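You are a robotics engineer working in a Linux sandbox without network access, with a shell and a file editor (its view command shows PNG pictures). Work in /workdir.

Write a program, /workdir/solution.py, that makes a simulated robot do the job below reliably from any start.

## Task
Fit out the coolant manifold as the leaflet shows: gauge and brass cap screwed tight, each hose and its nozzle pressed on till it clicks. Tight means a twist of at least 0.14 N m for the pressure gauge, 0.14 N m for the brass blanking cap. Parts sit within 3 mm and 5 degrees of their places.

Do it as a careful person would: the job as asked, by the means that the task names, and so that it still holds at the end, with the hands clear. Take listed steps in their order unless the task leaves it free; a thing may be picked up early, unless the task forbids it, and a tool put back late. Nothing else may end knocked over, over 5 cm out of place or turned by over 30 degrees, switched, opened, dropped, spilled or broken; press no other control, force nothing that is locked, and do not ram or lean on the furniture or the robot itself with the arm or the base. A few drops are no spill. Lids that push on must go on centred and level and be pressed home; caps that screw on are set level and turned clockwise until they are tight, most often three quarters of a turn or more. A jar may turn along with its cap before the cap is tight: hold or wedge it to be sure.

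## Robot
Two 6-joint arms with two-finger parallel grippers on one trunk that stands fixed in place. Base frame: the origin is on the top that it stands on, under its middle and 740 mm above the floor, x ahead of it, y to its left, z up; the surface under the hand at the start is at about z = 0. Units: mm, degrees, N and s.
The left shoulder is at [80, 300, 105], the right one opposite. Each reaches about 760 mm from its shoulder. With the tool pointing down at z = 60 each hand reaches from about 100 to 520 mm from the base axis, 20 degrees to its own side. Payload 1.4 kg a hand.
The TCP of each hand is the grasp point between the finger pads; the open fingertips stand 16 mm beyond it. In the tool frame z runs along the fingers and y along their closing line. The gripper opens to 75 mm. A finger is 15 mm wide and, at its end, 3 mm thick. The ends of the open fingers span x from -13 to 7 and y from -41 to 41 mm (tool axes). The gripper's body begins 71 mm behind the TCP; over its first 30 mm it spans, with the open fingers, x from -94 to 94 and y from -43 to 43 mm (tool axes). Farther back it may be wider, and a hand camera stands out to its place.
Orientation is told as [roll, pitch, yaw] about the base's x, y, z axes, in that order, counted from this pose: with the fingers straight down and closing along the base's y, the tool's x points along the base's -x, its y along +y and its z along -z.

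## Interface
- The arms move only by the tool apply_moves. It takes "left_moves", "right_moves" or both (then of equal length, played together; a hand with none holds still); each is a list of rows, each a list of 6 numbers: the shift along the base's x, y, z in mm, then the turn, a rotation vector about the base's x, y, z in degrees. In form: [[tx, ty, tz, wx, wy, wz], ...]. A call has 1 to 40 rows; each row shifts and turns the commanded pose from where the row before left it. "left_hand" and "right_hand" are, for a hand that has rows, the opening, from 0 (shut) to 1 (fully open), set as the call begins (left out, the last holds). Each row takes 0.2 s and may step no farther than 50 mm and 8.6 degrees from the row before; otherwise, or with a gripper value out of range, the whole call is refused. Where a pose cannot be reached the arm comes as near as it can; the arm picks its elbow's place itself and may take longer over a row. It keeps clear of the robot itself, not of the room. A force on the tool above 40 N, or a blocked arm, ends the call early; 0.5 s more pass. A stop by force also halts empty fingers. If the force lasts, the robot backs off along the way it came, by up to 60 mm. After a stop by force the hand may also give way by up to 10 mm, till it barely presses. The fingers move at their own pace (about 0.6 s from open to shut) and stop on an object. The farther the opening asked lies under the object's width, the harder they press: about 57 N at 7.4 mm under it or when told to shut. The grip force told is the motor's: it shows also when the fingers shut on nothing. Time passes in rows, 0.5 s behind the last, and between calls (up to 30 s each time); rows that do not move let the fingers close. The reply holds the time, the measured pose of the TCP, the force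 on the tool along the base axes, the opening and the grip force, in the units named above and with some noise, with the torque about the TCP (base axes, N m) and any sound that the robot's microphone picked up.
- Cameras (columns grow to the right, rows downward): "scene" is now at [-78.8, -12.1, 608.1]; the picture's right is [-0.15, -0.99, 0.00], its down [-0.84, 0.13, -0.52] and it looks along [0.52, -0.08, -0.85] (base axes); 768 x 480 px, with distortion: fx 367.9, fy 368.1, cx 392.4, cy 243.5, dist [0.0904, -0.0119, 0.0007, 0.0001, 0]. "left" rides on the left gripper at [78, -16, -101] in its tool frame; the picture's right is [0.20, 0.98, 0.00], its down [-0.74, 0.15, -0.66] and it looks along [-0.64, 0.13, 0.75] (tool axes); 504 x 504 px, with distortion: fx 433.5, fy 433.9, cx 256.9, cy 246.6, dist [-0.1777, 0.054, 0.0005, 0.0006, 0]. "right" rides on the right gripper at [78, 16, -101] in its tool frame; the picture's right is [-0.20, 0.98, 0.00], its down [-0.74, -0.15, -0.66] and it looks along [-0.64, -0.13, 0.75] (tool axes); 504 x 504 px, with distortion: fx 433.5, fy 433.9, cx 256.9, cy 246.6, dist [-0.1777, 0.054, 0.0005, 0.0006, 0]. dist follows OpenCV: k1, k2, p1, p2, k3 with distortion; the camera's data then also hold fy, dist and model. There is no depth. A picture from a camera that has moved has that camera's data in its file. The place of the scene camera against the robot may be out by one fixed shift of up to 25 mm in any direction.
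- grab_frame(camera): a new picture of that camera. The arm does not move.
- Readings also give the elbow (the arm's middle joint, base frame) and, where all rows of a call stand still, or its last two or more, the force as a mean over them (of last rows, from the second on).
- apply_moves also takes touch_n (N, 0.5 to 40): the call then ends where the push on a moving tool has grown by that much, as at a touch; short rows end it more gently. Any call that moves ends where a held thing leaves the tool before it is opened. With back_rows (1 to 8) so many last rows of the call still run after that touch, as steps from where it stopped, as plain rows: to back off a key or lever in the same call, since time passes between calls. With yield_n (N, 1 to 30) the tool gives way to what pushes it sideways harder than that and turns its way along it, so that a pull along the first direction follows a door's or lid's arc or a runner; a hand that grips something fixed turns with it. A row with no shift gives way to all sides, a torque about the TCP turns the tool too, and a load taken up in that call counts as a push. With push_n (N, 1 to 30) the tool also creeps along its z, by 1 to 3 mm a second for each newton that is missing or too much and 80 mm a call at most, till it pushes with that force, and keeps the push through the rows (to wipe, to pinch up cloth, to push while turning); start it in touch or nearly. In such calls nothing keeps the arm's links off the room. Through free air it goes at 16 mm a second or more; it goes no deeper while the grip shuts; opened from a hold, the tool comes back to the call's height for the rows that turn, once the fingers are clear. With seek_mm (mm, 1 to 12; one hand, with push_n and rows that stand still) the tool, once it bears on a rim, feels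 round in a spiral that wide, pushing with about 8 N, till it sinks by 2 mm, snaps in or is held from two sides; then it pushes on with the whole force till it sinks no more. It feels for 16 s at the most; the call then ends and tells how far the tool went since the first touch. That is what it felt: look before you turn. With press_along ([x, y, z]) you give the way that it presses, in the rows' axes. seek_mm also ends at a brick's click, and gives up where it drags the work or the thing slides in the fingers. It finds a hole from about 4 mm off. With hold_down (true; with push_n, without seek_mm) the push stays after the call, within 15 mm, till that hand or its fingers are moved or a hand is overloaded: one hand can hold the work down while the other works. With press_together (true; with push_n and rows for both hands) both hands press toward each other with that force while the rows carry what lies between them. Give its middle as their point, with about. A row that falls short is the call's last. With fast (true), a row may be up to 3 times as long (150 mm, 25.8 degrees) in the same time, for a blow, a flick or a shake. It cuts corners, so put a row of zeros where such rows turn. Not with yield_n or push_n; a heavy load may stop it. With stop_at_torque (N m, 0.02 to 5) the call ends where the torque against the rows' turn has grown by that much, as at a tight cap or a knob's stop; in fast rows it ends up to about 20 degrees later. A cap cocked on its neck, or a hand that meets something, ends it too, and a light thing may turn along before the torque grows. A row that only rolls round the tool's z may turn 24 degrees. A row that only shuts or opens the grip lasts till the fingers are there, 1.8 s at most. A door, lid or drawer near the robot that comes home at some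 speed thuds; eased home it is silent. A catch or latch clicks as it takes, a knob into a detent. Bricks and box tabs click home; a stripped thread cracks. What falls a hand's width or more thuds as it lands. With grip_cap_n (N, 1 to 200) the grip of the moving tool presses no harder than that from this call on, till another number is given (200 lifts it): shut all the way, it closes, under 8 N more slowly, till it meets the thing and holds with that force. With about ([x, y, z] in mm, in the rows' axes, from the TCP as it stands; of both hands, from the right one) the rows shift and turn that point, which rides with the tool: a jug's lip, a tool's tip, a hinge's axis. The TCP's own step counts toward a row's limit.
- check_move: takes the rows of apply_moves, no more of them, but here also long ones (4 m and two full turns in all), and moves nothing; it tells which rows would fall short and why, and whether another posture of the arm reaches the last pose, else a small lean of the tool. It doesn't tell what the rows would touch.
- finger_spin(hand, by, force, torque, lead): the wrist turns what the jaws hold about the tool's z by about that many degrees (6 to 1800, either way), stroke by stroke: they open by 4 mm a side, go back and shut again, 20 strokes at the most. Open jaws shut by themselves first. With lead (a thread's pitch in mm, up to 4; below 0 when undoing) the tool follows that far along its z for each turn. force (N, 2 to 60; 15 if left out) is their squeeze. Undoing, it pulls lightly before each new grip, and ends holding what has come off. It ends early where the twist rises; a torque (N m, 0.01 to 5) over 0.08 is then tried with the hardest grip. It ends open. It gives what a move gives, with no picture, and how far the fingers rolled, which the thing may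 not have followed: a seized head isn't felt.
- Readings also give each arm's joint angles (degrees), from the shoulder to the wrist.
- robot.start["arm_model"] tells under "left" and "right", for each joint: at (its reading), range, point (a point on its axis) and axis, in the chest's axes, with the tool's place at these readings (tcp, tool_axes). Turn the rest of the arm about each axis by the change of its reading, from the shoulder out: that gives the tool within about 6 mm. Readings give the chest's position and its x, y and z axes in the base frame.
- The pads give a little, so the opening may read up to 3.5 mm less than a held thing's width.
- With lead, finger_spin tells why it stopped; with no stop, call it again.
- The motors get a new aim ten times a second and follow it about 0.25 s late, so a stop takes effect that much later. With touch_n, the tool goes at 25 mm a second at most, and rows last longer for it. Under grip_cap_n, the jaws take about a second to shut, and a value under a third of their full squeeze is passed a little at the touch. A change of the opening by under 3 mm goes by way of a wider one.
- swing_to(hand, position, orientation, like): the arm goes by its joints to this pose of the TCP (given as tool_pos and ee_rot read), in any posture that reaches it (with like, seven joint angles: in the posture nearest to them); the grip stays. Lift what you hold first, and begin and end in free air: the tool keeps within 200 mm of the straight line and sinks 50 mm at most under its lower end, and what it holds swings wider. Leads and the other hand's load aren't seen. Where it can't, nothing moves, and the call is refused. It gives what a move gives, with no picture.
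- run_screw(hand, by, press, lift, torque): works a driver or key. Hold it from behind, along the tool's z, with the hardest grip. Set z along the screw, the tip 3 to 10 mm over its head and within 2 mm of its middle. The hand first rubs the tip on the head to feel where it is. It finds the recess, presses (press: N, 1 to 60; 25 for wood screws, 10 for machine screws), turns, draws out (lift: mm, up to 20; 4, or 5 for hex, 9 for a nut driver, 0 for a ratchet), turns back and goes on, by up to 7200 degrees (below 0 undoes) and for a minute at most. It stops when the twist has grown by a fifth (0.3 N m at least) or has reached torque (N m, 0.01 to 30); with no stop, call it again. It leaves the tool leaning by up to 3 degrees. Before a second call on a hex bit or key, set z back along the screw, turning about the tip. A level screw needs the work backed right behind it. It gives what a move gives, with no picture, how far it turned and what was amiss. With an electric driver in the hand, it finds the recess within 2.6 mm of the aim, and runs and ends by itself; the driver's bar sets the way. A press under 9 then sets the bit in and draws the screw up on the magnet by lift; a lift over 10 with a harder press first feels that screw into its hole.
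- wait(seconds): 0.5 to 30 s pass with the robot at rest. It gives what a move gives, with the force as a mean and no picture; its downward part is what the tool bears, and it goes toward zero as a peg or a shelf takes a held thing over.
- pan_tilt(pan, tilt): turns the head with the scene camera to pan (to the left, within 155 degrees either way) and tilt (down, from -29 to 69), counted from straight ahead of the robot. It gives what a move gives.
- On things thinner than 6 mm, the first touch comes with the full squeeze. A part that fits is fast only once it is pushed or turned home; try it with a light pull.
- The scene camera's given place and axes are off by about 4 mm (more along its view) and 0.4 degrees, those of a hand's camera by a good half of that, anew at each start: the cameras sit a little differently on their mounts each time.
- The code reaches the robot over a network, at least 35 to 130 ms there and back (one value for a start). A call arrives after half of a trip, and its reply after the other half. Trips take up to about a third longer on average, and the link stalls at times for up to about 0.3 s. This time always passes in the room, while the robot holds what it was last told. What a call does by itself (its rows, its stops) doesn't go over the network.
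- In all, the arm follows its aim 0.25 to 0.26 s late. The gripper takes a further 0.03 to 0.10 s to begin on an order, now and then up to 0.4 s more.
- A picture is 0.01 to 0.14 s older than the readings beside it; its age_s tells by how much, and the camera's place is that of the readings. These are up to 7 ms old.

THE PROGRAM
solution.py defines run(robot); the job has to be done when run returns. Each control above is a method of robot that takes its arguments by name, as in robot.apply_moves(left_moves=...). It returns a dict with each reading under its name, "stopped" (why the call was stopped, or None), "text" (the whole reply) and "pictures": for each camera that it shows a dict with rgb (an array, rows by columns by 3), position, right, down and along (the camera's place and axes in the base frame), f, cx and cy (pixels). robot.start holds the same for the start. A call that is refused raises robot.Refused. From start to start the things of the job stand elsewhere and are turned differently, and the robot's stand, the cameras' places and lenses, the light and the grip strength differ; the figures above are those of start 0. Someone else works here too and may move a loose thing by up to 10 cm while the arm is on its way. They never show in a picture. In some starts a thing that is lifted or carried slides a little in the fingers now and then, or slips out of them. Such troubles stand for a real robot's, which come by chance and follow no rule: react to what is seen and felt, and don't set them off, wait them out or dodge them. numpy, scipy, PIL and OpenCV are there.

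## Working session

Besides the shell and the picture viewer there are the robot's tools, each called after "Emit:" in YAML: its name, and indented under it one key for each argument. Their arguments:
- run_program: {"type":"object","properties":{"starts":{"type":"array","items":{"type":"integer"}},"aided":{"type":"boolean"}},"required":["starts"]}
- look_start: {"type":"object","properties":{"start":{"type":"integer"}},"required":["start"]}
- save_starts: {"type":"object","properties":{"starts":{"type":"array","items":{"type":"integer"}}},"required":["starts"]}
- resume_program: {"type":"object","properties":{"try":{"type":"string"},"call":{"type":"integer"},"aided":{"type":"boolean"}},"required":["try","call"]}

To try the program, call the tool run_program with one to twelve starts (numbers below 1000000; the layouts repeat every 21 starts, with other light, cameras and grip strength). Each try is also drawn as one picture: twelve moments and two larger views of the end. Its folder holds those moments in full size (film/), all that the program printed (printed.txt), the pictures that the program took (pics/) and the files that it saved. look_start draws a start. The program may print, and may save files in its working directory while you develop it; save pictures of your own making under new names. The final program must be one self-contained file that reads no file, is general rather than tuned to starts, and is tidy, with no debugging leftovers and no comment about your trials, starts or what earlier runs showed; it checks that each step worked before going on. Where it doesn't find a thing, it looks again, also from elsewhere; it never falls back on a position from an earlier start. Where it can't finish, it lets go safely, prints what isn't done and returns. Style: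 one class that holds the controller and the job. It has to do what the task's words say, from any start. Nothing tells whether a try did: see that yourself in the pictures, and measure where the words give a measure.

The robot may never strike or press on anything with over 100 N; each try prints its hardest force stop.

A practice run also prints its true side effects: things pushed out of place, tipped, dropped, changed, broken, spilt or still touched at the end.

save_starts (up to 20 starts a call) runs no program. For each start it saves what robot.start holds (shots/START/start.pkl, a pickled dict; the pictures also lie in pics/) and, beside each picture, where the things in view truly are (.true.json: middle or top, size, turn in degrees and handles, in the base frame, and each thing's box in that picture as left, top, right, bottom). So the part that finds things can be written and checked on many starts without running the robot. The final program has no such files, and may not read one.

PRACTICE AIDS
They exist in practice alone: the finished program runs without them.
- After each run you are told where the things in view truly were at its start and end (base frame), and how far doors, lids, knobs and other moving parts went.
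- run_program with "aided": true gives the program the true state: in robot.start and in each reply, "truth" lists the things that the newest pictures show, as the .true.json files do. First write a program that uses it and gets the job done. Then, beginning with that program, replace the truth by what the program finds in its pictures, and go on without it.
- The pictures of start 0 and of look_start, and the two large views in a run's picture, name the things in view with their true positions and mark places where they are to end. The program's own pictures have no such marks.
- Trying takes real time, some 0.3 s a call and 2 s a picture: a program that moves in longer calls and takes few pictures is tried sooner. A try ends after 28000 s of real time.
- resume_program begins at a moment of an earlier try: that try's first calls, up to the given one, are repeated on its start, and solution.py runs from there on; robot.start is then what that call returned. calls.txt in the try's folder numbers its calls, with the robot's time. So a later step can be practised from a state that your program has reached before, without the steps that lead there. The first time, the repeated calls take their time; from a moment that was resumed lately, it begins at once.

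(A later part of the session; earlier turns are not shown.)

```bash
cd /workdir; cat dev/src/f_find.py dev/src/j_job.py
```

```text
# ---------------------------------------------------------------- finding parts

FAMILIES = {"dial": [GAUGE], "orange": [NEEDLE, SHOWER, WIDE], "metal": [CAP], "blue": [LONG_HOSE, MEDIUM_HOSE, SHORT_HOSE]}
HIDDEN = -.125
STANDING, LEANING = np.array([5, 5, 1.5, .7, .7, .7]), np.array([5, 5, 2, 15, 15, 15])


def manifold_mask(view, blocks):
    """The pixels that these blocks of the manifold take up, with a margin for their blurred edge."""
    mask = np.zeros(view.depth.shape, np.uint8)
    for middle, half, height in blocks:
        corners = np.array([(*(middle + np.multiply(half, (x, y))), z) for x in (-1, 1) for y in (-1, 1) for z in (0, height)])
        if carry(inverse(view.pose), corners)[:, 2].min() > 10:
            cv2.fillConvexPoly(mask, cv2.convexHull(project(view, corners).round().astype(np.int32)), 1)
    return cv2.dilate(mask, np.ones((3, 3))) > 0


def evidence_for(view, family):
    """From 1 where the family's colour shows to -1 where it does not; near 0 where that tells nothing."""
    colour = np.minimum(2.5 * cv2.GaussianBlur(view.maps[family], (0, 0), .6) - 1, 1)
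    behind = manifold_mask(view, MANIFOLD_BLOCKS)
    alike = {"blue": False, "orange": manifold_mask(view, SPIGOT_BLOCKS)}.get(family, behind)
    return np.where((view.depth < FAR) | alike | behind & (colour < 0), HIDDEN, colour).astype(np.float32)


def middle_of(thing):
    return carry(thing.pose, [Z * thing.part.height / 2])[0]


def rests(part):
    """The ways in which a part may rest: its rotation, the height of its middle and how loose both are."""
    half = part.height / 2
    ways = [(np.eye(3), half, STANDING), (np.eye(3), half + LOW, STANDING)]
    ways += [(turn(yaw * Z) @ turn(90 * Y), part.radius - 1, LEANING) for yaw in range(0, 360, 15 if half > 20 else 30)]
    if part is CAP:
        ways += [(turn(30 * way), 13.5, LEANING) for way in circle(6)]
    if part is SHOWER:
        ways += [(turn(180 * X), half, STANDING)]
    return ways


def silhouette(view, part, pose, scale):
    """The part's coloured face as a small mask, and the pixel of that mask's corner."""
    profile = np.array([[DIAL_RADIUS, part.height]] * 2) if part is GAUGE else part.profile
    rings = project(view, carry(pose, profile[:, None, :1] * circle(16) + profile[:, None, 1:] * Z)) * scale
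    corner = np.floor(rings.min((0, 1))).astype(int) - 4
    width, height = np.minimum(np.ceil(rings.max((0, 1))).astype(int) + 5 - corner, 400)
    mask = np.zeros((3 * height, 3 * width), np.uint8)
    for band in np.concatenate([rings[:-1], rings[1:]], 1):
        cv2.fillConvexPoly(mask, cv2.convexHull(np.round(3 * (band - corner) + 1).astype(np.int32)), 255)
    return cv2.resize(mask, (width, height), interpolation=cv2.INTER_AREA).astype(np.float32) / 255, corner


def patch(image, corner, shape):
    return cv2.warpAffine(image, np.c_[np.eye(2), -corner], shape[::-1], flags=cv2.INTER_NEAREST)


def rim_of(mask):
    return cv2.dilate(mask, np.ones((5, 5))) - cv2.dilate(mask, np.ones((2, 2)))


def slide_template(view, evidence, seed, part, rest, scale):
    """Puts a resting part where, covering the seed pixel, it explains the most of the evidence."""
    rotation, height, spread = rest
    pixel = seed / scale
    for _ in range(2):
        pose = frame(rotation, at_height(view, pixel, height)[0] - rotation @ Z * part.height / 2)
        mask, corner = silhouette(view, part, pose, scale)
        size = np.array(mask.shape[::-1])
        sums = cv2.matchTemplate(patch(evidence, seed - size + 1, tuple(2 * size[::-1] - 1)), mask, cv2.TM_CCORR)
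        sums[mask[::-1, ::-1] < .3] = -1e6
        _, gain, _, best = cv2.minMaxLoc(sums)
        shift = seed - size + 1 + best - corner
        pixel = pixel + shift / scale
    pose = frame(rotation, at_height(view, pixel, height)[0] - rotation @ Z * part.height / 2)
    return Bag(part=part, pose=pose, spread=spread, gain=gain * (1 if spread is STANDING else .9), sure=False)


def grade(view, evidence, thing, scale):
    """Notes how much evidence a placed part explains, how well it is filled and how free its rim is."""
    mask, corner = silhouette(view, thing.part, thing.pose, scale)
    seen = patch(evidence, corner, mask.shape)
    shown = (seen != 0) & (seen != HIDDEN)
    thing.gain, thing.shown = (seen * mask).sum(), (mask * shown).sum() / max(mask.sum(), 1)
    fill, spill = ((seen * area * shown).sum() / max((area * shown).sum(), 1) for area in (mask, rim_of(mask)))
    thing.match = (fill - spill) / 2
    return cv2.dilate(mask, np.ones((3, 3))) > .1, corner


def fit_part(view, part, pose, spread, reaches=(8, 5, 3, 2, 2)):
    """Fits a part's outline; it turns about its middle."""
    middle, camera = frame(position=Z * part.height / 2), inverse(view.pose)
    fit = fit_edges(view, lambda eye: part_edges(part, eye), lambda tried: camera @ tried @ inverse(middle),
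                    pose @ middle, np.diag(np.array(spread, float) ** -2), reaches)
    fit.pose = fit.pose @ inverse(middle)
    return fit


def find_parts(view, family, wanted, allowed, close):
    """Parts of one colour, the plainest first. In close pictures their outlines are fitted as well."""
    scale = .5 if close else 1
    evidence = cv2.resize(evidence_for(view, family), None, fx=scale, fy=scale, interpolation=cv2.INTER_AREA)
    blur = 5 * scale * view.lens[0, 0] * max(-view.pose[2, 2], .5) / view.pose[2, 3] * (2 if family == "dial" else 1)
    rows, columns = np.indices(evidence.shape)
    open_pixels = allowed[(rows / scale).astype(int), (columns / scale).astype(int)]
    found, untried = [], np.ones_like(open_pixels)
    for _ in range(10):
        left = np.maximum(evidence, 0) * open_pixels
        peaks = (cv2.GaussianBlur(left, (0, 0), blur) - cv2.GaussianBlur(left, (0, 0), 3 * blur)) * untried * (left > 0)
        _, peak, _, seed = cv2.minMaxLoc(peaks)
        if peak < .08:
            break
        tried = sorted((slide_template(view, evidence, np.array(seed), part, rest, scale)
                        for part in wanted for rest in rests(part)), key=lambda thing: -thing.gain)[:5]
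        for thing in tried:
            thing.share = 0
            if close:
                fit = fit_part(view, thing.part, thing.pose, thing.spread)
                thing.pose, thing.share, thing.good = fit.pose, fit.share, fit.good
            grade(view, evidence, thing, scale)
        best = max(tried, key=lambda thing: thing.gain * (1 + thing.share) * (1 if thing.spread is STANDING else .85 if close else .7))
        best.tried, best.peak = tried, peak
        untried &= np.hypot(columns - seed[0], rows - seed[1]) > 3 * blur
        if best.match > .55:
            mask, corner = grade(view, evidence, best, scale)
            evidence[patch(mask.astype(np.uint8), -corner, evidence.shape) > 0] = HIDDEN
            found.append(best)
    return found


# ---------------------------------------------------------------- the job

PARKED = np.array([0., -30, -5, 45, 0, 0])
DRAWN_IN = np.array([0., -25, 5, 84, 0, 0])


class Setback(Exception):
    """A step did not work out; the part is looked for and tried again."""


def tool_rotation(heading, tilt, spin=0.):
    """Fingers tilted from straight down towards a heading, the camera on the low side unless spun."""
    heading, tilt, spin = (np.asarray(angle, float)[..., None] for angle in (heading, tilt, spin))
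    return turn(heading * Z) @ turn(-tilt * Y) @ turn(spin * Z) @ TOOL_DOWN


class Job:
    def __init__(self, robot):
        self.robot, self.reading = robot, robot.start
        self.random = np.random.default_rng(0)
        self.arms = [make_arm(robot.start, side) for side in ("left", "right")]
        self.main = None
        self.scene_stand = None
        self.covered = np.zeros(MAP_CELLS.shape[:2], bool)
        self.unseen = ~self.covered
        self.clutter = {}
        self.loose, self.fitted = [], []

    # ------------------------------------------------------------ readings

    def joints(self, arm):
        return backward(arm, inverse(arm.root) @ read_pose(self.reading, arm.side))

    def tool(self, arm):
        return true_tool(arm, self.joints(arm), arm.calibration)

    def opening(self, arm):
        return self.reading[arm.side + "_opening"]

    def force(self, arm):
        return arm.stand[:3, :3] @ self.reading[arm.side + "_contact_force"]

    def other(self, arm):
        return self.arms[arm is self.arms[0]]

    # ------------------------------------------------------------ room

    def hand(self, arm):
        """The hand and what it holds, in the tool's frame."""
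        balls = hand_balls(arm, self.opening(arm))
        return np.vstack([balls, moved(arm.held.pose, part_balls(arm.held.part))]) if arm.held else balls

    def body(self, arm):
        links = moved(shifted(arm.stand, arm.calibration[FOOT]), link_balls(arm, self.joints(arm)))
        return np.vstack([links, moved(self.tool(arm), self.hand(arm))])

    def trunk(self, arm):
        return moved(shifted(arm.stand, arm.calibration[FOOT]) @ inverse(arm.root), TRUNK)

    def gaps(self, arm, joints, hand):
        """For each posture: the gaps to low clutter, to the bench, and to each other thing."""
        stand = shifted(arm.stand, arm.calibration[FOOT])
        hand = moved(true_tool(arm, joints, arm.calibration), hand).astype(np.float32)
        links = moved(stand, link_balls(arm, joints)).astype(np.float32)
        both = np.concatenate([hand, links[..., 5:, :]], -2)
        gaps = [prism_gap(on_map(self.clutter[LOW], hand), hand, LOW), (hand[..., 2] - hand[..., 3]).min(-1)]
        gaps += [prism_gap(on_map(self.clutter[height], both), both, height) for height in (BULKY, TALL)]
        gaps += [np.min([block_gap(hand, *block) for block in MANIFOLD_BLOCKS], 0)]
        gaps += [part_gap(hand, thing.part, thing.pose) for thing in self.loose + self.fitted]
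        others = np.vstack([self.trunk(arm), self.body(self.other(arm))[:18]]).astype(np.float32)
        gaps += [2.5 * ball_gap(hand[..., ::2, :], links[..., :10, :]) - 5, ball_gap(both[..., ::2, :], others) - 5]
        return np.stack(gaps, -1)

    # ------------------------------------------------------------ moving

    def act(self, arm, rows, opening=None, **options):
        """Plays rows, in calls of at most 40, till they end or one is stopped."""
        if opening is not None:
            options[arm.side + "_hand"] = float(np.clip(opening / 75, 0, 1))
        for first in range(0, len(rows), 40):
            options[arm.side + "_moves"] = np.round(rows[first:first + 40], 3).tolist()
            self.reading = self.robot.apply_moves(**options)
            if self.reading["stopped"]:
                break
        return self.reading["stopped"]

    def rows_along(self, arm, path, pace=35., count=None):
        """Even rows from where the arm is through a path of joint angles."""
        path = np.vstack([self.joints(arm), path])
        fine = np.linspace(path[:-1], path[1:], 12, axis=1).reshape(-1, 6)
        poses = forward(arm, fine)[0]
        steps = step_between(poses[:-1], poses[1:])
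        done = np.r_[0, np.cumsum(np.maximum(length(steps[:, :3]), 5 * length(steps[:, 3:])))]
        marks = np.linspace(0, done[-1], (count or int(done[-1] / pace) + 1) + 1)
        poses = forward(arm, np.stack([np.interp(marks, done, column) for column in fine.T], -1))[0]
        return step_between(poses[:-1], poses[1:])

    def is_allowed(self, arm, path):
        rows = self.rows_along(arm, path, count=40)
        return "short" not in self.robot.check_move(**{arm.side + "_moves": rows.tolist()})["text"]

    def route(self, arm, goal):
        """The shortest of some raised joint paths that keeps well clear of everything; or None."""
        start, hand = self.joints(arm), self.hand(arm)
        ends = self.gaps(arm, np.array([start, goal]), hand)[:, 1:].min(0)
        for spread in (.6, 1.3):
            lift = self.random.normal([0, -18, -12, 0, 0, 0], [7, 12, 14, 14, 6, 6], (40, 2, 6)) * spread
            lift[::2, 1] = lift[::2, 0]
            lift[0] = 0
            vias = start + (goal - start) * np.sort(self.random.uniform(0, 1, (40, 2, 1)), 1) + lift
            corners = np.concatenate([np.tile(start, (40, 1, 1)), vias, np.tile(goal, (40, 1, 1))], 1)
            corners = corners[(joint_room(arm, vias) > 3).all(1) & (link_ends(arm, vias)[..., 3].real > 60).all(1)]
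            paths = np.linspace(corners[:, :-1], corners[:, 1:], 12, axis=2).reshape(len(corners), -1, 6)
            gaps = self.gaps(arm, paths, hand)[..., 1:]
            steps = abs(np.diff(paths, axis=1)).max(-1)
            crowding = (ramp(gaps, 50, 0) ** 3).sum(-1)[:, 1:]
            cost = (steps * (1 + 20 * crowding)).sum(1) + 1e4 * (gaps < np.minimum(ends - 2, 15)).any((1, 2))
            for best in np.argsort(cost)[:3]:
                if cost[best] < 1e4 and self.is_allowed(arm, corners[best, 1:]):
                    return corners[best, 1:]
        return None

    def travel(self, arm, goals):
        """Goes to the first of these postures that can be reached, and tells which that was."""
        for index, goal in enumerate(goals[:6]):
            path = self.route(arm, goal)
            if path is not None:
                if self.act(arm, np.vstack([self.rows_along(arm, path), np.zeros((2, 6))])):
                    raise Setback("the move was stopped: " + self.reading["stopped"])
                return index
        raise Setback("no free way")

    def glide(self, arm, pose, pace=20., still=0, **options):
        """Moves the tool straight to a pose."""
        start = self.tool(arm)
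        path = joints_for(arm, nudged(start, step_between(start, pose) * np.linspace(.2, 1, 5)[:, None]))
        if joint_room(arm, path).min() < -20:
            raise Setback("out of reach")
        return self.act(arm, np.vstack([self.rows_along(arm, path, pace), np.zeros((still, 6))]), **options)

    def settle(self, arm, pose, within=.7):
        """The soft arm stops short of its aim, so the rest is asked for again."""
        for _ in range(5):
            if length(step_between(self.tool(arm), pose) * [1, 1, 1, .5, .5, .5]) < within:
                break
            self.glide(arm, pose)

    def park(self, arm):
        if abs(self.joints(arm) - PARKED).max() > 10:
            self.travel(arm, [PARKED])

    # ------------------------------------------------------------ looking

    def veil_known(self, view, *leave_out):
        """Marks what the robot and the known parts hide."""
        balls = [moved(thing.pose, part_balls(thing.part)) for thing in self.fitted + self.loose
                 if thing.sure and not any(thing is other for other in leave_out)]
        veil(view, np.vstack([view.robot, *balls]) + [0, 0, 0, 1])

    def scene_view(self):
        picture = self.robot.grab_frame(camera="scene")["pictures"]["scene"]
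        told = read_camera(picture)
        view = make_view(picture, told)
        first = self.scene_stand is None
        if first:
            manifold = find_manifold(view)
            if manifold is None:
                return None
            self.scene_stand = inverse(manifold)
        view.pose = self.scene_stand @ told
        if first:
            weight = np.diag(np.array([20, 20, 15, .3, .3, 2]) ** -2.)
            view.pose = fit_edges(view, manifold_edges, inverse, view.pose, weight, (5, 3, 2, 2)).pose
            self.scene_stand = view.pose @ inverse(told)
            manifold = inverse(self.scene_stand)
            manifold = frame(turn(turn_of(manifold[:3, :3]) * Z), manifold[:3, 3] * [1, 1, 0])
            for arm in self.arms:
                arm.stand = inverse(manifold) @ arm.root
            self.main = min(self.arms, key=lambda arm: length(arm.stand[:2, 3]))
        view.robot = np.vstack([*map(self.body, self.arms), self.trunk(self.main)]) + [0, 0, 0, 12]
        return view

    def map_bench(self, view):
        veil(view, view.robot)
        pixels = project(view, np.concatenate([MAP_CELLS, 0 * MAP_CELLS[..., :1]], -1))
        depth = sample(view.depth, pixels, -FAR)
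        self.covered = np.where(depth > .99 * FAR, sample(view.maps["bench"], pixels) < .3, self.covered)
        self.covered &= (abs(MAP_CELLS) > [45, 145]).any(-1)
        self.unseen &= depth < 0
        self.clutter = clutter_maps(self.covered, self.unseen)

    def parts_in(self, view, close):
        """The loose parts that a picture shows clear of the manifold and the clutter."""
        wanted = [part for part in PARTS if not any(thing.part is part for thing in self.fitted)]
        veil(view, np.vstack([view.robot, *(moved(thing.pose, part_balls(thing.part)) for thing in self.fitted)]))
        floor = at_height(view, np.indices(view.depth.shape).T.swapaxes(0, 1)[::4, ::4, ::-1], 15)
        room = np.min([on_map(self.clutter[height], floor) for height in (BULKY, TALL)], 0)
        allowed = (room > -8) & (length(floor - view.pose[:3, 3]) < (420 if close else 1100))
        allowed = allowed.reshape(len(view.depth) // 4, -1).repeat(4, 0).repeat(4, 1)
        found = []
        for family, parts in FAMILIES.items():
            parts = [part for part in parts if any(part is other for other in wanted)]
            found += find_parts(view, family, parts, allowed, close) if parts else []
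        return found

    def hand_view(self, arm):
        """A picture from the hand, placed by the manifold where enough of that shows."""
        picture = self.robot.grab_frame(camera=arm.side)["pictures"][arm.side]
        joints = backward(arm, inverse(arm.root) @ read_camera(picture) @ inverse(arm.mount))
        pose, slopes = camera_slopes(arm, joints, arm.calibration)
        view = make_view(picture, pose)
        own = self.hand(arm)
        view.robot = moved(pose @ inverse(true_mount(arm, arm.calibration)), own)
        self.veil_known(view)
        doubt = slopes @ arm.doubt @ slopes.T + np.diag(PICTURE_SPREAD ** 2)
        span = min(100, 8 * np.sqrt(doubt[:3, :3].trace() / 4 + doubt[3:, 3:].trace() * 4))
        reaches, start = ((12, 8, 5, 3, 2, 2), aim_at_manifold(view, span)) if span > 20 else ((6, 4, 3, 2, 2), None)
        fit = fit_edges(view, manifold_edges, inverse, pose, np.linalg.inv(doubt), reaches, start)
        view.placed = fit.good > (60 if arm.sights else 130) and fit.share > (.45 if arm.sights else .6)
        if view.placed:
            arm.sights.append((joints, fit.pose, loosened(2 * fit.weight, PICTURE_SPREAD)))
            calibrate(arm, 3)
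            view.pose = fit.pose
        view.tool = view.pose @ inverse(true_mount(arm, arm.calibration))
        view.robot = np.vstack([moved(view.tool, own), self.body(self.other(arm))[:10]])
        view.fit = fit
        return view

    def viewpoints(self, arm, target, nearest, farthest, room=30):
        """Clear postures that show a point beside the fingers, with their lines of sight."""
        *angles, distance = self.random.uniform([-180, -30, -45, nearest], [180, 50, 45, farthest], (3000, 4)).T
        rotation = tool_rotation(*angles)
        sight = rotation @ unit(arm.mount[:3, 2] + .35 * Z) * distance[:, None]
        joints = joints_for(arm, frame(rotation, target - sight - rotation @ arm.mount[:3, 3]))
        usable = np.flatnonzero((joint_room(arm, joints) > 5) & (sight[:, 2] < -.4 * distance))[:500]
        usable = usable[self.gaps(arm, joints[usable], self.hand(arm))[:, 1:].min(-1) > room]
        return joints[usable], sight[usable]

    def learn_arm(self, arm):
        """Calibrates an arm by looking at the manifold: first as a whole, then from the most telling places."""
        for attempt in range(12):
            if len(arm.sights) >= 6:
                return
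            target = np.array([0, self.random.uniform(-40, 40) * bool(arm.sights), 30])
            joints, sight = self.viewpoints(arm, target, *((190, 260, 30) if arm.sights else (320, 380, 50)))
            if not len(joints):
                continue
            cost = angle_between(sight, np.array([.65, 0, -.75])) + self.random.uniform(0, 5 * attempt + 1, len(sight))
            if arm.sights:
                slopes = camera_slopes(arm, joints, arm.calibration)[1] / PICTURE_SPREAD[:, None]
                gain = np.linalg.slogdet(np.eye(6) + slopes @ arm.doubt @ slopes.transpose(0, 2, 1))[1]
                cost = np.maximum(cost - 20 - 10 * len(arm.sights), 0) / 3 - gain
            with suppress(Setback):
                self.travel(arm, joints[np.argsort(cost)])
                self.hand_view(arm)
        if len(arm.sights) < 3:
            raise Setback(f"the {arm.side} hand's camera does not find the manifold")

    def begin(self):
        for arm in self.arms:
            drawn_in = DRAWN_IN + self.joints(arm) * [1, 0, 0, 0, 0, 0]
            self.act(arm, self.rows_along(arm, [drawn_in, PARKED]), opening=50)
        for pan in (None, -30, 30, 0, -60, 60):
            if pan is not None:
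                self.reading = self.robot.pan_tilt(pan=pan, tilt=55)
            view = self.scene_view()
            if view:
                return self.map_bench(view)
        raise Setback("the manifold is not in sight")
```

```bash
cd /workdir; cat dev/dbg.py dev/fake.py dev/det.py dev/det2.py; cat solution.py; ls runs
```

```text
import pickle,sys,time,os,traceback,zlib
import sol
from sol import *
np.set_printoptions(precision=1,suppress=True,linewidth=220)
class Spy:
    def __init__(s,robot):
        s.r=robot; s.start=robot.start; s.Refused=robot.Refused; s.n=0; s.truth={}; s.job=None; s.f=open('log.txt','w'); s.note(robot.start); s.t0=time.time()
    def note(s,r):
        for t in r.get('truth',[]): s.truth[t['name']]=t
    def log(s,*a): print(*a,file=s.f,flush=True)
    def __getattr__(s,name):
        def call(**k):
            r=getattr(s.r,name)(**k); s.n+=1; s.note(r)
            if name=='grab_frame': s.picture=r['pictures'][k['camera']]; s.seen=r.get('truth',[])
            elif name=='check_move':
                if 'short' in r['text']: s.log(s.n,'check',r['text'][:200].replace('\n',' '))
            elif name=='apply_moves':
                a=s.job.arms['right_moves' in k]; side=a.side; s.job.reading=r; T=s.job.tool(a)
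                extra=[l for l in r['text'].split('\n') if not l.startswith(('left_','right_','chest','time_s','head')) and 'joints allow' not in l and l]
                opts={x:(np.round(y,2).tolist()) for x,y in k.items() if 'moves' not in x}
                s.log(' ',s.n,side[0],len(k[side+'_moves']),opts or '','t',r['time_s'],'p',T[:3,3],'F',s.job.force(a),'M',r[side+'_moment'],'o',r[side+'_opening'],r[side+'_gripper_force'],r['stopped'] or '',extra or '')
            return r
        return call
class DebugJob(Job):
    def __init__(s,robot):
        s.spy=Spy(robot); s.spy.job=s; super().__init__(s.spy); s.views=[]; s.log=s.spy.log; sol.LOG=s.log
    def keep(s,v,kind,**k):
        p=dict(s.spy.picture); p['rgb']=cv2.imencode('.png',p['rgb'])[1]
        s.views.append(dict(p=p,pose=v.pose,robot=v.robot,kind=kind,n=s.spy.n,truth=s.spy.seen,alltruth=dict(s.spy.truth),toworld=s.toworld(s.main),view=v.__dict__.setdefault('notes',[]),**k))
    def toworld(s,arm): return shifted(arm.stand,arm.calibration[FOOT])@inverse(arm.root)
    def scene_view(s):
        v=super().scene_view()
        if v: s.keep(v,'scene'); s.log(s.spy.n,'scene',len(s.views)-1)
        return v
    def hand_view(s,arm):
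        c=arm.calibration.copy(); v=super().hand_view(arm)
        q=s.joints(arm); pred=true_tool(arm,q,c)@true_mount(arm,c)
        s.log(s.spy.n,'view',len(s.views),arm.side,'placed' if v.placed else '-',step_between(pred,v.pose) if v.placed else '')
        s.keep(v,arm.side,tool=v.tool,opening=s.opening(arm),q=q,placed=v.placed,tag=getattr(s,'tag',None)); return v
    def save(s):
        pickle.dump(s.views,open('views.pkl','wb')); s.log('real time',round(time.time()-s.spy.t0),'cpu',round(time.process_time()))
    def state(s,name):
        d={k:v for k,v in s.__dict__.items() if k not in('spy','robot','views','log','reading')}
        pickle.dump(d,open(name,'wb')); s.log('STATE',name,'call',s.spy.n)
    def restore(s,name):
        s.__dict__.update(pickle.load(open(name,'rb')))
        for t in s.loose+s.fitted+[a.held for a in s.arms if a.held]: t.part=next((p for p in PARTS if p.name==t.part.name),t.part)
def load(run):
    import glob
    V=pickle.load(open((glob.glob(f'/workdir/runs/{run}/views.pkl')+glob.glob(f'/workdir/runs/{run}*/views.pkl'))[0],'rb'))
    return V
def view_of(d):
    p=dict(d['p']); p['rgb']=cv2.imdecode(p['rgb'],1); v=make_view(p,d['pose']); v.robot=d['robot']; return v
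def image(v,flip=False):
    im=(np.clip(v.rgb/220,0,1)**.8*255).astype(np.uint8)[...,::-1].copy(); return im[::-1,::-1].copy() if flip else im
NAMES={p.name:n for p,n in zip(PARTS,["pressure gauge","brass blanking cap","long coolant hose","medium coolant hose","short coolant hose","needle nozzle","shower nozzle","wide nozzle"])}

DATA=[f'020_start{i}' for i in range(1,11)]+[f'021_start{i}' for i in range(11,21) if i!=14]
def crop(v,point,half,size,flip=False):
    c=project(v,np.array([point],float))[0]; h=half*v.lens[0,0]/length(v.pose[:3,3]-point); k=size/2/h*(-1 if flip else 1)
    A=np.array([[k,0,size/2-k*c[0]],[0,k,size/2-k*c[1]]]); return cv2.warpAffine(image(v),A,(size,size),flags=cv2.INTER_CUBIC),A
from dbg import *
class Fake:
    """Kinematic stand-in: moves exactly, shows a stored scene picture."""
    class Refused(Exception): pass
    def __init__(s,k,scene=None):
        s.start=pickle.load(open(f'/workdir/shots/{k}/start.pkl','rb')); s.r=dict(s.start); s.r['stopped']=None; s.r['text']=''; s.scene=scene
        s.mount={a:inverse(read_pose(s.r,a))@read_camera(s.start['pictures'][a]) for a in('left','right')}
    def apply_moves(s,**k):
        s.r=dict(s.r)
        for a in('left','right'):
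            T=read_pose(s.r,a)
            for row in k.get(a+'_moves',[]):
                row=np.array(row); assert length(row[:3])<=50 and (length(row[3:])<=8.6 or 0),row; T=nudged(T,row)
            s.r[a+'_tool_pos']=T[:3,3]; s.r[a+'_ee_rot']=Rotation.from_matrix(T[:3,:3]@TOOL_DOWN).as_euler('xyz',degrees=True)
            if a+'_hand' in k: s.r[a+'_opening']=k[a+'_hand']*75
        return s.r
    def check_move(s,**k): return dict(text='every row is in reach')
    def grab_frame(s,camera):
        p=dict(s.scene or s.start['pictures'][camera]) if camera=='scene' else dict(s.start['pictures'][camera])
        if camera!='scene':
            C=read_pose(s.r,camera)@s.mount[camera]; p.update(position=C[:3,3],right=C[:3,0],down=C[:3,1],along=C[:3,2])
        return dict(pictures={camera:p})
from dbg import *
from mont import mont
def job_for(V):
    j=Job.__new__(Job); j.covered=np.zeros(MAP_CELLS.shape[:2],bool); j.unseen=~j.covered; j.fitted=[]; j.loose=[]; j.map_bench(view_of(V[0])); return j
def world_of(V):
    if 'W' not in V[0]:
        F=job_for(V).parts_in(view_of(V[0]),False); W=V[-1]['toworld']; B=np.array([middle_of(t) for t in F])
        A=carry(W,[t['centre'] for t in V[0]['truth'] if t['name'] in NAMES.values()])
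        for _ in range(3):
            D=B[None]-A[:,None]; D=D[np.arange(len(A)),length(D).argmin(1)]; s=np.median(D,0)*[1,1,0]; A+=s; W=shifted(W,s)
        V[0]['W']=W
    return V[0]['W']
def truths(V,d):
    W=world_of(V); T={**V[-1]['alltruth'],**d['alltruth']}; out={}
    for p in PARTS:
        t=T.get(NAMES[p.name])
        if t: c=carry(W,[t['centre']])[0]; c[2]=t['centre'][2]; out[p.name]=(c,t['tilt'])
    return out
def desc(t): return f"{t.part.name[:5]}{'' if t.spread is STANDING else '~%d'%angle_between(t.pose[:3,2],Z)}{'^' if t.spread is STANDING and t.pose[2,3]>5 else ''}"
if __name__=='__main__':
  for r in DATA:
    V=load(r); j=job_for(V); t0=time.time(); F=j.parts_in(view_of(V[0]),False); tr=truths(V,V[0]); s=''; used=set()
    for n,(c,tilt) in tr.items():
        near=[(length(middle_of(t)-c),i) for i,t in enumerate(F) if t.part.colour==next(p for p in PARTS if p.name==n).colour]
        d,i=min(near,default=(99,0))
        if d>28: s+=f' MISS:{n[:5]}'; continue
        used.add(i); t=F[i]; s+=f" {desc(t)}{'' if t.part.name==n else '!='+n[:5]}:{t.match:.1f}"+(f'({d:.0f})' if d>17 else '')
    print(r[9:],'%.1fs'%(time.time()-t0),s,'|',' '.join(f'{desc(t)}:{t.match:.1f}{middle_of(t)[:2].round()}' for i,t in enumerate(F) if i not in used))
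from det import *
from multiprocessing import Pool
def one(r):
    V=load(r); j=job_for(V); out=[]
    for k,d in enumerate(V):
        if not d.get('tag'): continue
        v=view_of(d); t0=time.time(); F=j.parts_in(v,True); tr=truths(V,d); dt=time.time()-t0; hit=False
        for t in F:
            e,n=min((length(middle_of(t)-c),n) for n,(c,_) in tr.items()); ok=e<30 and n==t.part.name and (tr[n][1]>15)==(angle_between(t.pose[:3,2],Z)>15) and abs(tr[n][0][2]-middle_of(t)[2])<5
            if n==d['tag'] and e<30: hit=True
            out.append(dict(r=r,k=k,ok=ok,tag=n==d['tag'] and e<30,n=n if e<45 else '-',d=desc(t),e=e,dz=middle_of(t)[2]-tr[n][0][2],match=t.match,share=t.share,good=t.good,shown=t.shown,dist=length(middle_of(t)-v.pose[:3,3]),dt=dt,pose=t.pose,part=t.part.name))
        if not hit: out.append(dict(r=r,k=k,miss=d['tag']))
    return out
if __name__=='__main__':
    cv2.setNumThreads(1)
    O=sum(Pool(2).map(one,DATA),[]); pickle.dump(O,open('/workdir/tmp/det2.pkl','wb'))
    print('MISS',[(o['r'][9:],o['k'],o['miss'][:5]) for o in O if 'miss' in o]); O=[o for o in O if 'miss' not in o]
    print('time',np.mean([o['dt'] for o in O]))
    for p in PARTS:
        G=[o for o in O if o['ok'] and o['tag'] and o['part']==p.name]
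        print(p.name,len(G),*[f"{k} {np.percentile([o[k] for o in G],[0,10,50,100]).round(2).tolist()}" for k in ('match','share','shown','dz')])
    for o in O:
        if not o['ok'] and (o['tag'] or o['share']>.55): print('BAD',o['r'][9:],o['k'],'T' if o['tag'] else '',o['n'][:5],o['d'],*[f'{k} {o[k]:.2f}' for k in ('e','match','share','shown','good','dist')])
import sys; sys.path.insert(0,'/workdir/dev')
from dbg import *
def run(robot):
    j=DebugJob(robot)
    try:
        j.begin(); j.learn_arm(j.main); j.log(j.main.calibration)
        W=j.toworld(j.main); j.views[0]['toworld']=W
        for p in PARTS:
            t=j.spy.truth.get(NAMES[p.name])
            if t is None: j.log('UNSEEN',p.name); continue
            c=carry(W,[t['centre']])[0]; j.loose.append(Bag(part=p,pose=frame(position=[c[0],c[1],t['foot_top_z'][0]]),sure=True))
        for t in j.loose:
            j.tag=t.part.name
            for d in (220,180):
                aim=t.pose[:3,3]+Z*t.part.height/2+j.random.normal(0,8,3)*[1,1,0]
                q,sight=j.viewpoints(j.main,aim,d,d+60)
                if not len(q): j.log('NOVIEW',t.part.name,d); continue
                cost=abs(unit(sight)[:,2]+.7)*10+length(q-j.joints(j.main))/100+j.random.uniform(0,1,len(q))
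                try: j.travel(j.main,q[np.argsort(cost)]); j.hand_view(j.main)
                except Setback as e: j.log('SETBACK',e)
        pass
    except Exception: j.log(traceback.format_exc())
    j.save()
002_start20
003_start0
004_start0
004_start14
004_start17
004_start18
005_start0
006_start0
007_start0
008_start0
009_start0
010_start0
011_start0
012_start0
013_start0
014_start0
015_start0
016_start0
017_start0
018_start0
019_start0
020_start1
020_start10
020_start2
020_start3
020_start4
020_start5
020_start6
020_start7
020_start8
020_start9
021_start11
021_start12
021_start13
021_start14
021_start15
021_start16
021_start17
021_start18
021_start19
021_start20
```

```bash
cd /workdir; ls runs/015*; cat runs/015*/printed.txt | cut -c1-220 | tail -60
```

```text
calls.txt
film
film.png
log.txt
pics
printed.txt
s2.pkl
s3.pkl
solution.py
views.pkl
```

View /workdir/start0/pics/000_scene.png

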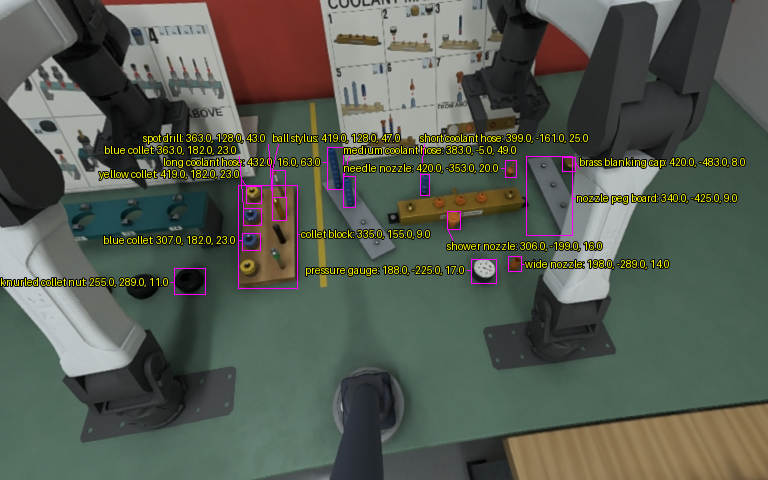

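```bash
cd /workdir; cat runs/015_start0/solution.py; cut -c1-200 runs/015_start0/log.txt | tail -75
```

```text
import sys; sys.path.insert(0,'/workdir/dev')
from exp import *
def run(robot):
    e=Exp(robot,'/workdir/runs/005_start0/s1.pkl'); O=np.zeros(6); N='pressure gauge'
    def see(k): 
        v=e.look(k); t=e.truth[N]; e.log('     ',k,np.array(t['centre'])-[339.3,-220.2,17],t['tilt'],t['yaw'],'tool',e.tool()[:3,3],e.last['right_moment'],e.last['right_contact_force'],e.last['right_opening'],[l for l in e.last['text'].split('\n') if 'heard' in l]); e.save()
    e.go(P([-100,0,110],45,5),joint=True,still=3,quiet=True); e.look()
    p=e.where(N); e.log(p)
    e.go(P(p+[0,0,85],95,0),joint=True,still=3,hand=56); v=e.look('a');p=e.where(N); e.log(p); F=e.fit(v,GAUGE,frame(position=p),(8,8,1,.1,.1,1),(24,16,8,5,3,2))
    G=P(F[:3,3]+[0,0,34],95,0)
    e.go(shifted(G,[0,0,20]),still=3,quiet=True); v=e.look('b'); F=e.fit(v,GAUGE,F,(8,8,3,.1,.1,1),(24,16,8,5,3,2))
    G=P(F[:3,3]+[0,0,34],95,0)
    e.go(G,quiet=True); e.settle(G); 
    e.rows([O],hand=0); v=e.look('d'); F=e.fit(v,GAUGE,F)
    H=inverse(v.tool)@F
    e.go(shifted(G,[10,5,55]),still=3,quiet=True); v=e.look('e'); F=e.fit(v,GAUGE,v.tool@H,(4,4,4,1,1,1)); H=inverse(v.tool)@F; e.log(H[:3,3])
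    if e.last['right_opening']<10: e.save(); return
    T=shifted(P([0,100,47],120,0)@frame(position=-H[:3,3]),0)
    e.go(shifted(T,[0,0,10]),joint=True,quiet=True); e.go(T,quiet=True);e.settle(T); see('f')
    e.mem['H']=H; e.mem['T']=T; e.save(); e.state('s2.pkl')
    e.rows([O]*12,push_n=5); see('g')
    for i in range(8):
        if i:
            e.rows([O],hand=52,quiet=True)
            T=P([0.5,100,71-.7*i],120,0); e.go(T,quiet=True,joint=True); e.settle(T,.7); e.rows([O],hand=0,quiet=True); see(f'{i}')
        for j in range(2):
            r,T=twist(e,T,85,11,.35,stop_at_torque=.2,quiet=True,**(dict(push_n=4) if i==0 else {})); see(f'{i}_{j}')
            if r['stopped']: e.log(r['stopped']); break
        if r['stopped']: break
    e.state('s3.pkl'); T=frame(e.tool()[:3,:3],T[:3,3])
    for j in range(20): 
        r,T=twist(e,T,3,1,still=2,quiet=True); see(f't{j}')
        if 'heard' in r['text']: break
61   look 9 28 0.4 [-1.  -0.6  0.  -0.   0.3  0.1]
      3 [  0.7 100.2  37. ] 0 56.0 tool [ 1.1 99.8 68.9] [0.0, -0.08, 0.03] [-0.5, -0.5, 0.0] 38.8 []
63   look 6 72 0.62 [ 0.   0.1  0.  -0.   0.   0.1]
      3_0 [  0.7 100.2  37. ] 0 -28.0 tool [-0.2 99.8 68.4] [0.28, 0.45, 0.03] [0.1, -2.0, -0.6] 38.8 []
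65   look 8 7 0.03 [-0.3  0.1 -0.   0.   0.1  0. ]
      3_1 [  0.7 100.2  36. ] 0 -113.0 tool [  0.3 101.   68.3] [0.21, 0.02, 0.02] [2.4, -0.4, 0.7] 38.8 []
   settled 5 [ 0.4  0.2  1.  -0.   0.   0. ]
75   look 9 32 0.45 [-0.9 -0.9  0.2 -0.1  0.3  0. ]
      4 [  0.7 100.2  36. ] 0 -50.0 tool [ 1.  99.7 69.1] [0.0, -0.01, 0.0] [-0.5, -0.6, -0.6] 38.5 []
77   look 6 74 0.62 [-0.2 -0.1  0.1 -0.1  0.1  0.1]
      4_0 [  0.7 100.2  36. ] 0 -134.0 tool [-0.3 99.5 68.6] [-0.02, 0.24, 0.05] [1.6, 1.0, 2.4] 38.5 []
79   look 8 11 0.05 [-0.2 -0.5  0.  -0.1  0.1 -0. ]
      4_1 [  0.7 100.2  36. ] 0 141.0 tool [ -0.3 101.3  68.2] [0.09, -0.06, 0.1] [1.7, 0.4, 3.8] 38.5 []
   settled 5 [-0.3  0.  -0.2  0.1  0.1  0.1]
89   look 9 34 0.48 [-0.7 -1.   0.2 -0.2  0.2  0. ]
      5 [  0.7 100.2  36. ] 0 -148.0 tool [  0.4 100.5  67.8] [0.01, 0.03, -0.01] [0.5, 0.6, 0.1] 38.3 []
91   look 6 73 0.62 [ 0.  -0.3 -0.1 -0.1  0.  -0. ]
      5_0 [  0.7 100.2  36. ] 0 128.0 tool [ -0.3 100.1  67.2] [0.13, 0.37, 0.03] [1.0, -0.2, 0.7] 38.3 []
93   look 8 9 0.04 [-0.1  0.1  0.   0.1  0.  -0. ]
      5_1 [  0.7 100.2  35. ] 0 43.0 tool [ -0.1 101.2  66.9] [0.2, 0.12, 0.06] [1.6, -1.5, 1.1] 38.3 []
   settled 3 [-0.2 -0.  -0.6 -0.   0.   0.2]
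100   look 9 30 0.41 [-0.7 -1.1 -0.  -0.1  0.2  0. ]
      6 [  0.7 100.2  36. ] 0 123.0 tool [  0.3 100.1  66.1] [0.03, 0.03, -0.02] [0.4, 0.2, -0.3] 38.6 []
102   look 6 71 0.6 [ 0.1 -0.5  0.1 -0.2 -0.  -0.1]
      6_0 [  0.7 100.2  35. ] 0 39.0 tool [ -1.3 100.2  65.8] [0.34, 0.11, 0.05] [-2.2, -2.8, -0.2] 38.6 []
104   look 8 7 0.03 [-0.  -0.4  0.  -0.1  0.  -0. ]
      6_1 [  0.7 100.2  35. ] 0 -46.0 tool [ -0.3 101.6  65.3] [0.59, -0.34, 0.02] [-0.6, -1.3, 0.9] 38.6 []
   settled 2 [ 0.3  0.4 -0.5  0.2  0.2  0.2]
110   look 9 29 0.4 [-0.8 -0.8  0.  -0.1  0.3  0. ]
      7 [  0.7 100.2  35. ] 0 15.0 tool [  0.7 100.1  64.2] [-0.03, 0.0, -0.03] [-0.2, 0.1, -0.5] 38.8 []
112   look 6 70 0.6 [-0.  -0.2  0.  -0.1  0.   0. ]
      7_0 [  0.7 100.2  35. ] 0 -69.0 tool [ -0.1 100.2  63.7] [0.18, 0.19, 0.05] [-0.1, -0.1, 0.6] 38.8 []
114   look 8 7 0.03 [ 0.1 -0.2  0.1  0.   0.  -0. ]
      7_1 [  0.7 100.2  35. ] 0 -153.0 tool [ -0.  100.9  63.6] [0.78, -0.69, 0.03] [-1.1, -2.4, -1.2] 38.8 []
STATE s3.pkl call 114
116   look 8 7 0.03 [-0.1 -0.2  0.1 -0.   0.  -0.1]
      t0 [  0.7 100.2  35. ] 0 -157.0 tool [ -0.  101.   63.5] [0.19, 0.08, 0.06] [1.9, -0.2, 0.9] 38.8 []
118   look 8 13 0.06 [ 0.2 -0.8 -0.  -0.2  0.  -0. ]
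      t1 [  0.7 100.2  35. ] 0 -160.0 tool [ -0.1 101.1  63.2] [0.54, -0.32, 0.02] [-0.9, -1.7, -0.1] 38.8 []
120   look 8 16 0.07 [-0.  -0.3  0.  -0.1  0.1 -0. ]
      t2 [  0.7 100.2  35. ] 0 -163.0 tool [ -0.1 101.1  63.2] [0.26, -0.15, -0.05] [1.3, -2.1, -0.3] 38.8 []
122   look 9 32 0.14 [ 0.  -0.9  0.  -0.2  0.  -0. ]
      t3 [  0.7 100.2  35. ] 0 -166.0 tool [  0.1 101.1  63.1] [0.42, -0.28, 0.04] [-0.5, -1.4, 0.2] 38.8 []
124   look 9 51 0.22 [-0.3 -0.7 -0.2 -0.2 -0.1 -0.1]
      t4 [  0.7 100.2  35. ] 0 -169.0 tool [  0.1 101.2  63.4] [0.44, -0.41, 0.03] [-0.9, -0.9, 0.6] 38.8 []
126   look 9 65 0.28 [ 0.1 -0.4 -0.4 -0.4  0.  -0.1]
      t5 [  0.7 100.2  35. ] 0 -172.0 tool [ -0.2 100.8  62.9] [0.14, -0.08, 0.0] [0.2, -0.2, -0.1] 38.8 []
128   look 7 86 0.37 [ 0.1 -0.6 -0.2 -0.2 -0.  -0.1]
      t6 [  0.7 100.2  35. ] 0 -175.0 tool [ -0.4 100.6  62.7] [0.28, -0.11, 0.04] [0.6, -1.7, 0.2] 38.8 []
130   look 7 99 0.43 [-0.1 -0.1 -0.3 -0.1  0.  -0. ]
      t7 [  0.7 100.2  35. ] 0 -178.0 tool [ -0.1 100.3  62.6] [0.11, -0.01, 0.03] [1.5, -1.1, -0.3] 38.8 []
132   look 6 103 0.45 [-0.2 -0.1 -0.1 -0.1  0.1 -0. ]
      t8 [  0.7 100.2  35. ] 0 179.0 tool [ -0.1 100.3  62.5] [0.2, -0.25, 0.06] [-0.2, -0.7, -0.1] 38.8 []
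134   look 6 110 0.48 [-0.1 -0.2 -0.2 -0.1  0.   0. ]
      t9 [  0.7 100.2  35. ] 0 177.0 tool [ -0.3 100.4  62.5] [0.34, -0.63, -0.01] [-1.7, -0.7, 1.0] 38.8 []
136   look 6 118 0.51 [ 0.  -0.2 -0.2 -0.1 -0.   0. ]
      t10 [  0.7 100.2  35. ] 0 174.0 tool [ -0.4 100.5  62.4] [0.26, -0.73, -0.04] [-1.8, -0.8, -0.3] 38.8 []
138   look 6 114 0.5 [-0.3  0.  -0.2 -0.   0.   0.1]
      t11 [  0.7 100.2  35. ] 0 171.0 tool [ 0.  99.9 62.5] [-0.06, -0.38, 0.01] [1.1, 1.0, 1.5] 38.8 []
140   look 6 112 0.49 [-0.1 -0.1 -0.2 -0.1 -0.   0. ]
      t12 [  0.7 100.2  35. ] 0 168.0 tool [ -0.3 100.4  62.6] [0.06, -0.39, 0.02] [1.1, -0.4, -0.1] 38.8 []
142   look 6 115 0.5 [-0.1 -0.1 -0.2 -0.  -0.  -0. ]
      t13 [  0.7 100.2  35. ] 0 164.0 tool [ -0.2 100.3  62.4] [0.05, -0.13, 0.0] [0.4, 0.1, 0.4] 38.8 []
144   look 6 99 0.43 [-0.2  0.1 -0.1 -0.   0.   0. ]
      t14 [  0.7 100.2  35. ] 0 163.0 tool [ -0.1 100.1  62.5] [-0.14, 0.11, 0.0] [0.9, 1.7, -0.2] 38.8 []
146   look 6 102 0.44 [-0.3  0.4 -0.1  0.1  0.1  0.1]
      t15 [  0.7 100.2  35. ] 0 163.0 tool [ 0.3 99.6 62.5] [-0.07, -0.01, 0.0] [-0.1, 1.0, -0.5] 38.8 []
148   look 6 99 0.43 [-0.3  0.4 -0.1  0.1  0.1  0.1]
      t16 [  0.7 100.2  35. ] 0 163.0 tool [ 0.4 99.5 62.6] [-0.06, -0.04, -0.02] [0.2, 1.0, -0.2] 38.8 []
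150   look 6 100 0.43 [-0.3  0.5 -0.1  0.1  0.1  0.1]
      t17 [  0.7 100.2  35. ] 0 163.0 tool [ 0.5 99.5 62.6] [-0.08, -0.07, -0.06] [0.1, 1.5, 0.2] 38.8 []
152   look 6 101 0.44 [-0.3  0.4 -0.1  0.   0.1  0.1]
      t18 [  0.7 100.2  35. ] 0 163.0 tool [ 0.5 99.5 62.6] [-0.06, -0.09, 0.01] [-0.6, 1.9, 0.2] 38.8 []
154   look 5 100 0.43 [-0.3  0.4 -0.1  0.1  0.1  0.1]
      t19 [  0.7 100.2  35. ] 0 163.0 tool [ 0.6 99.4 62.6] [-0.13, -0.09, -0.02] [-0.1, 2.0, 0.4] 38.8 []
```

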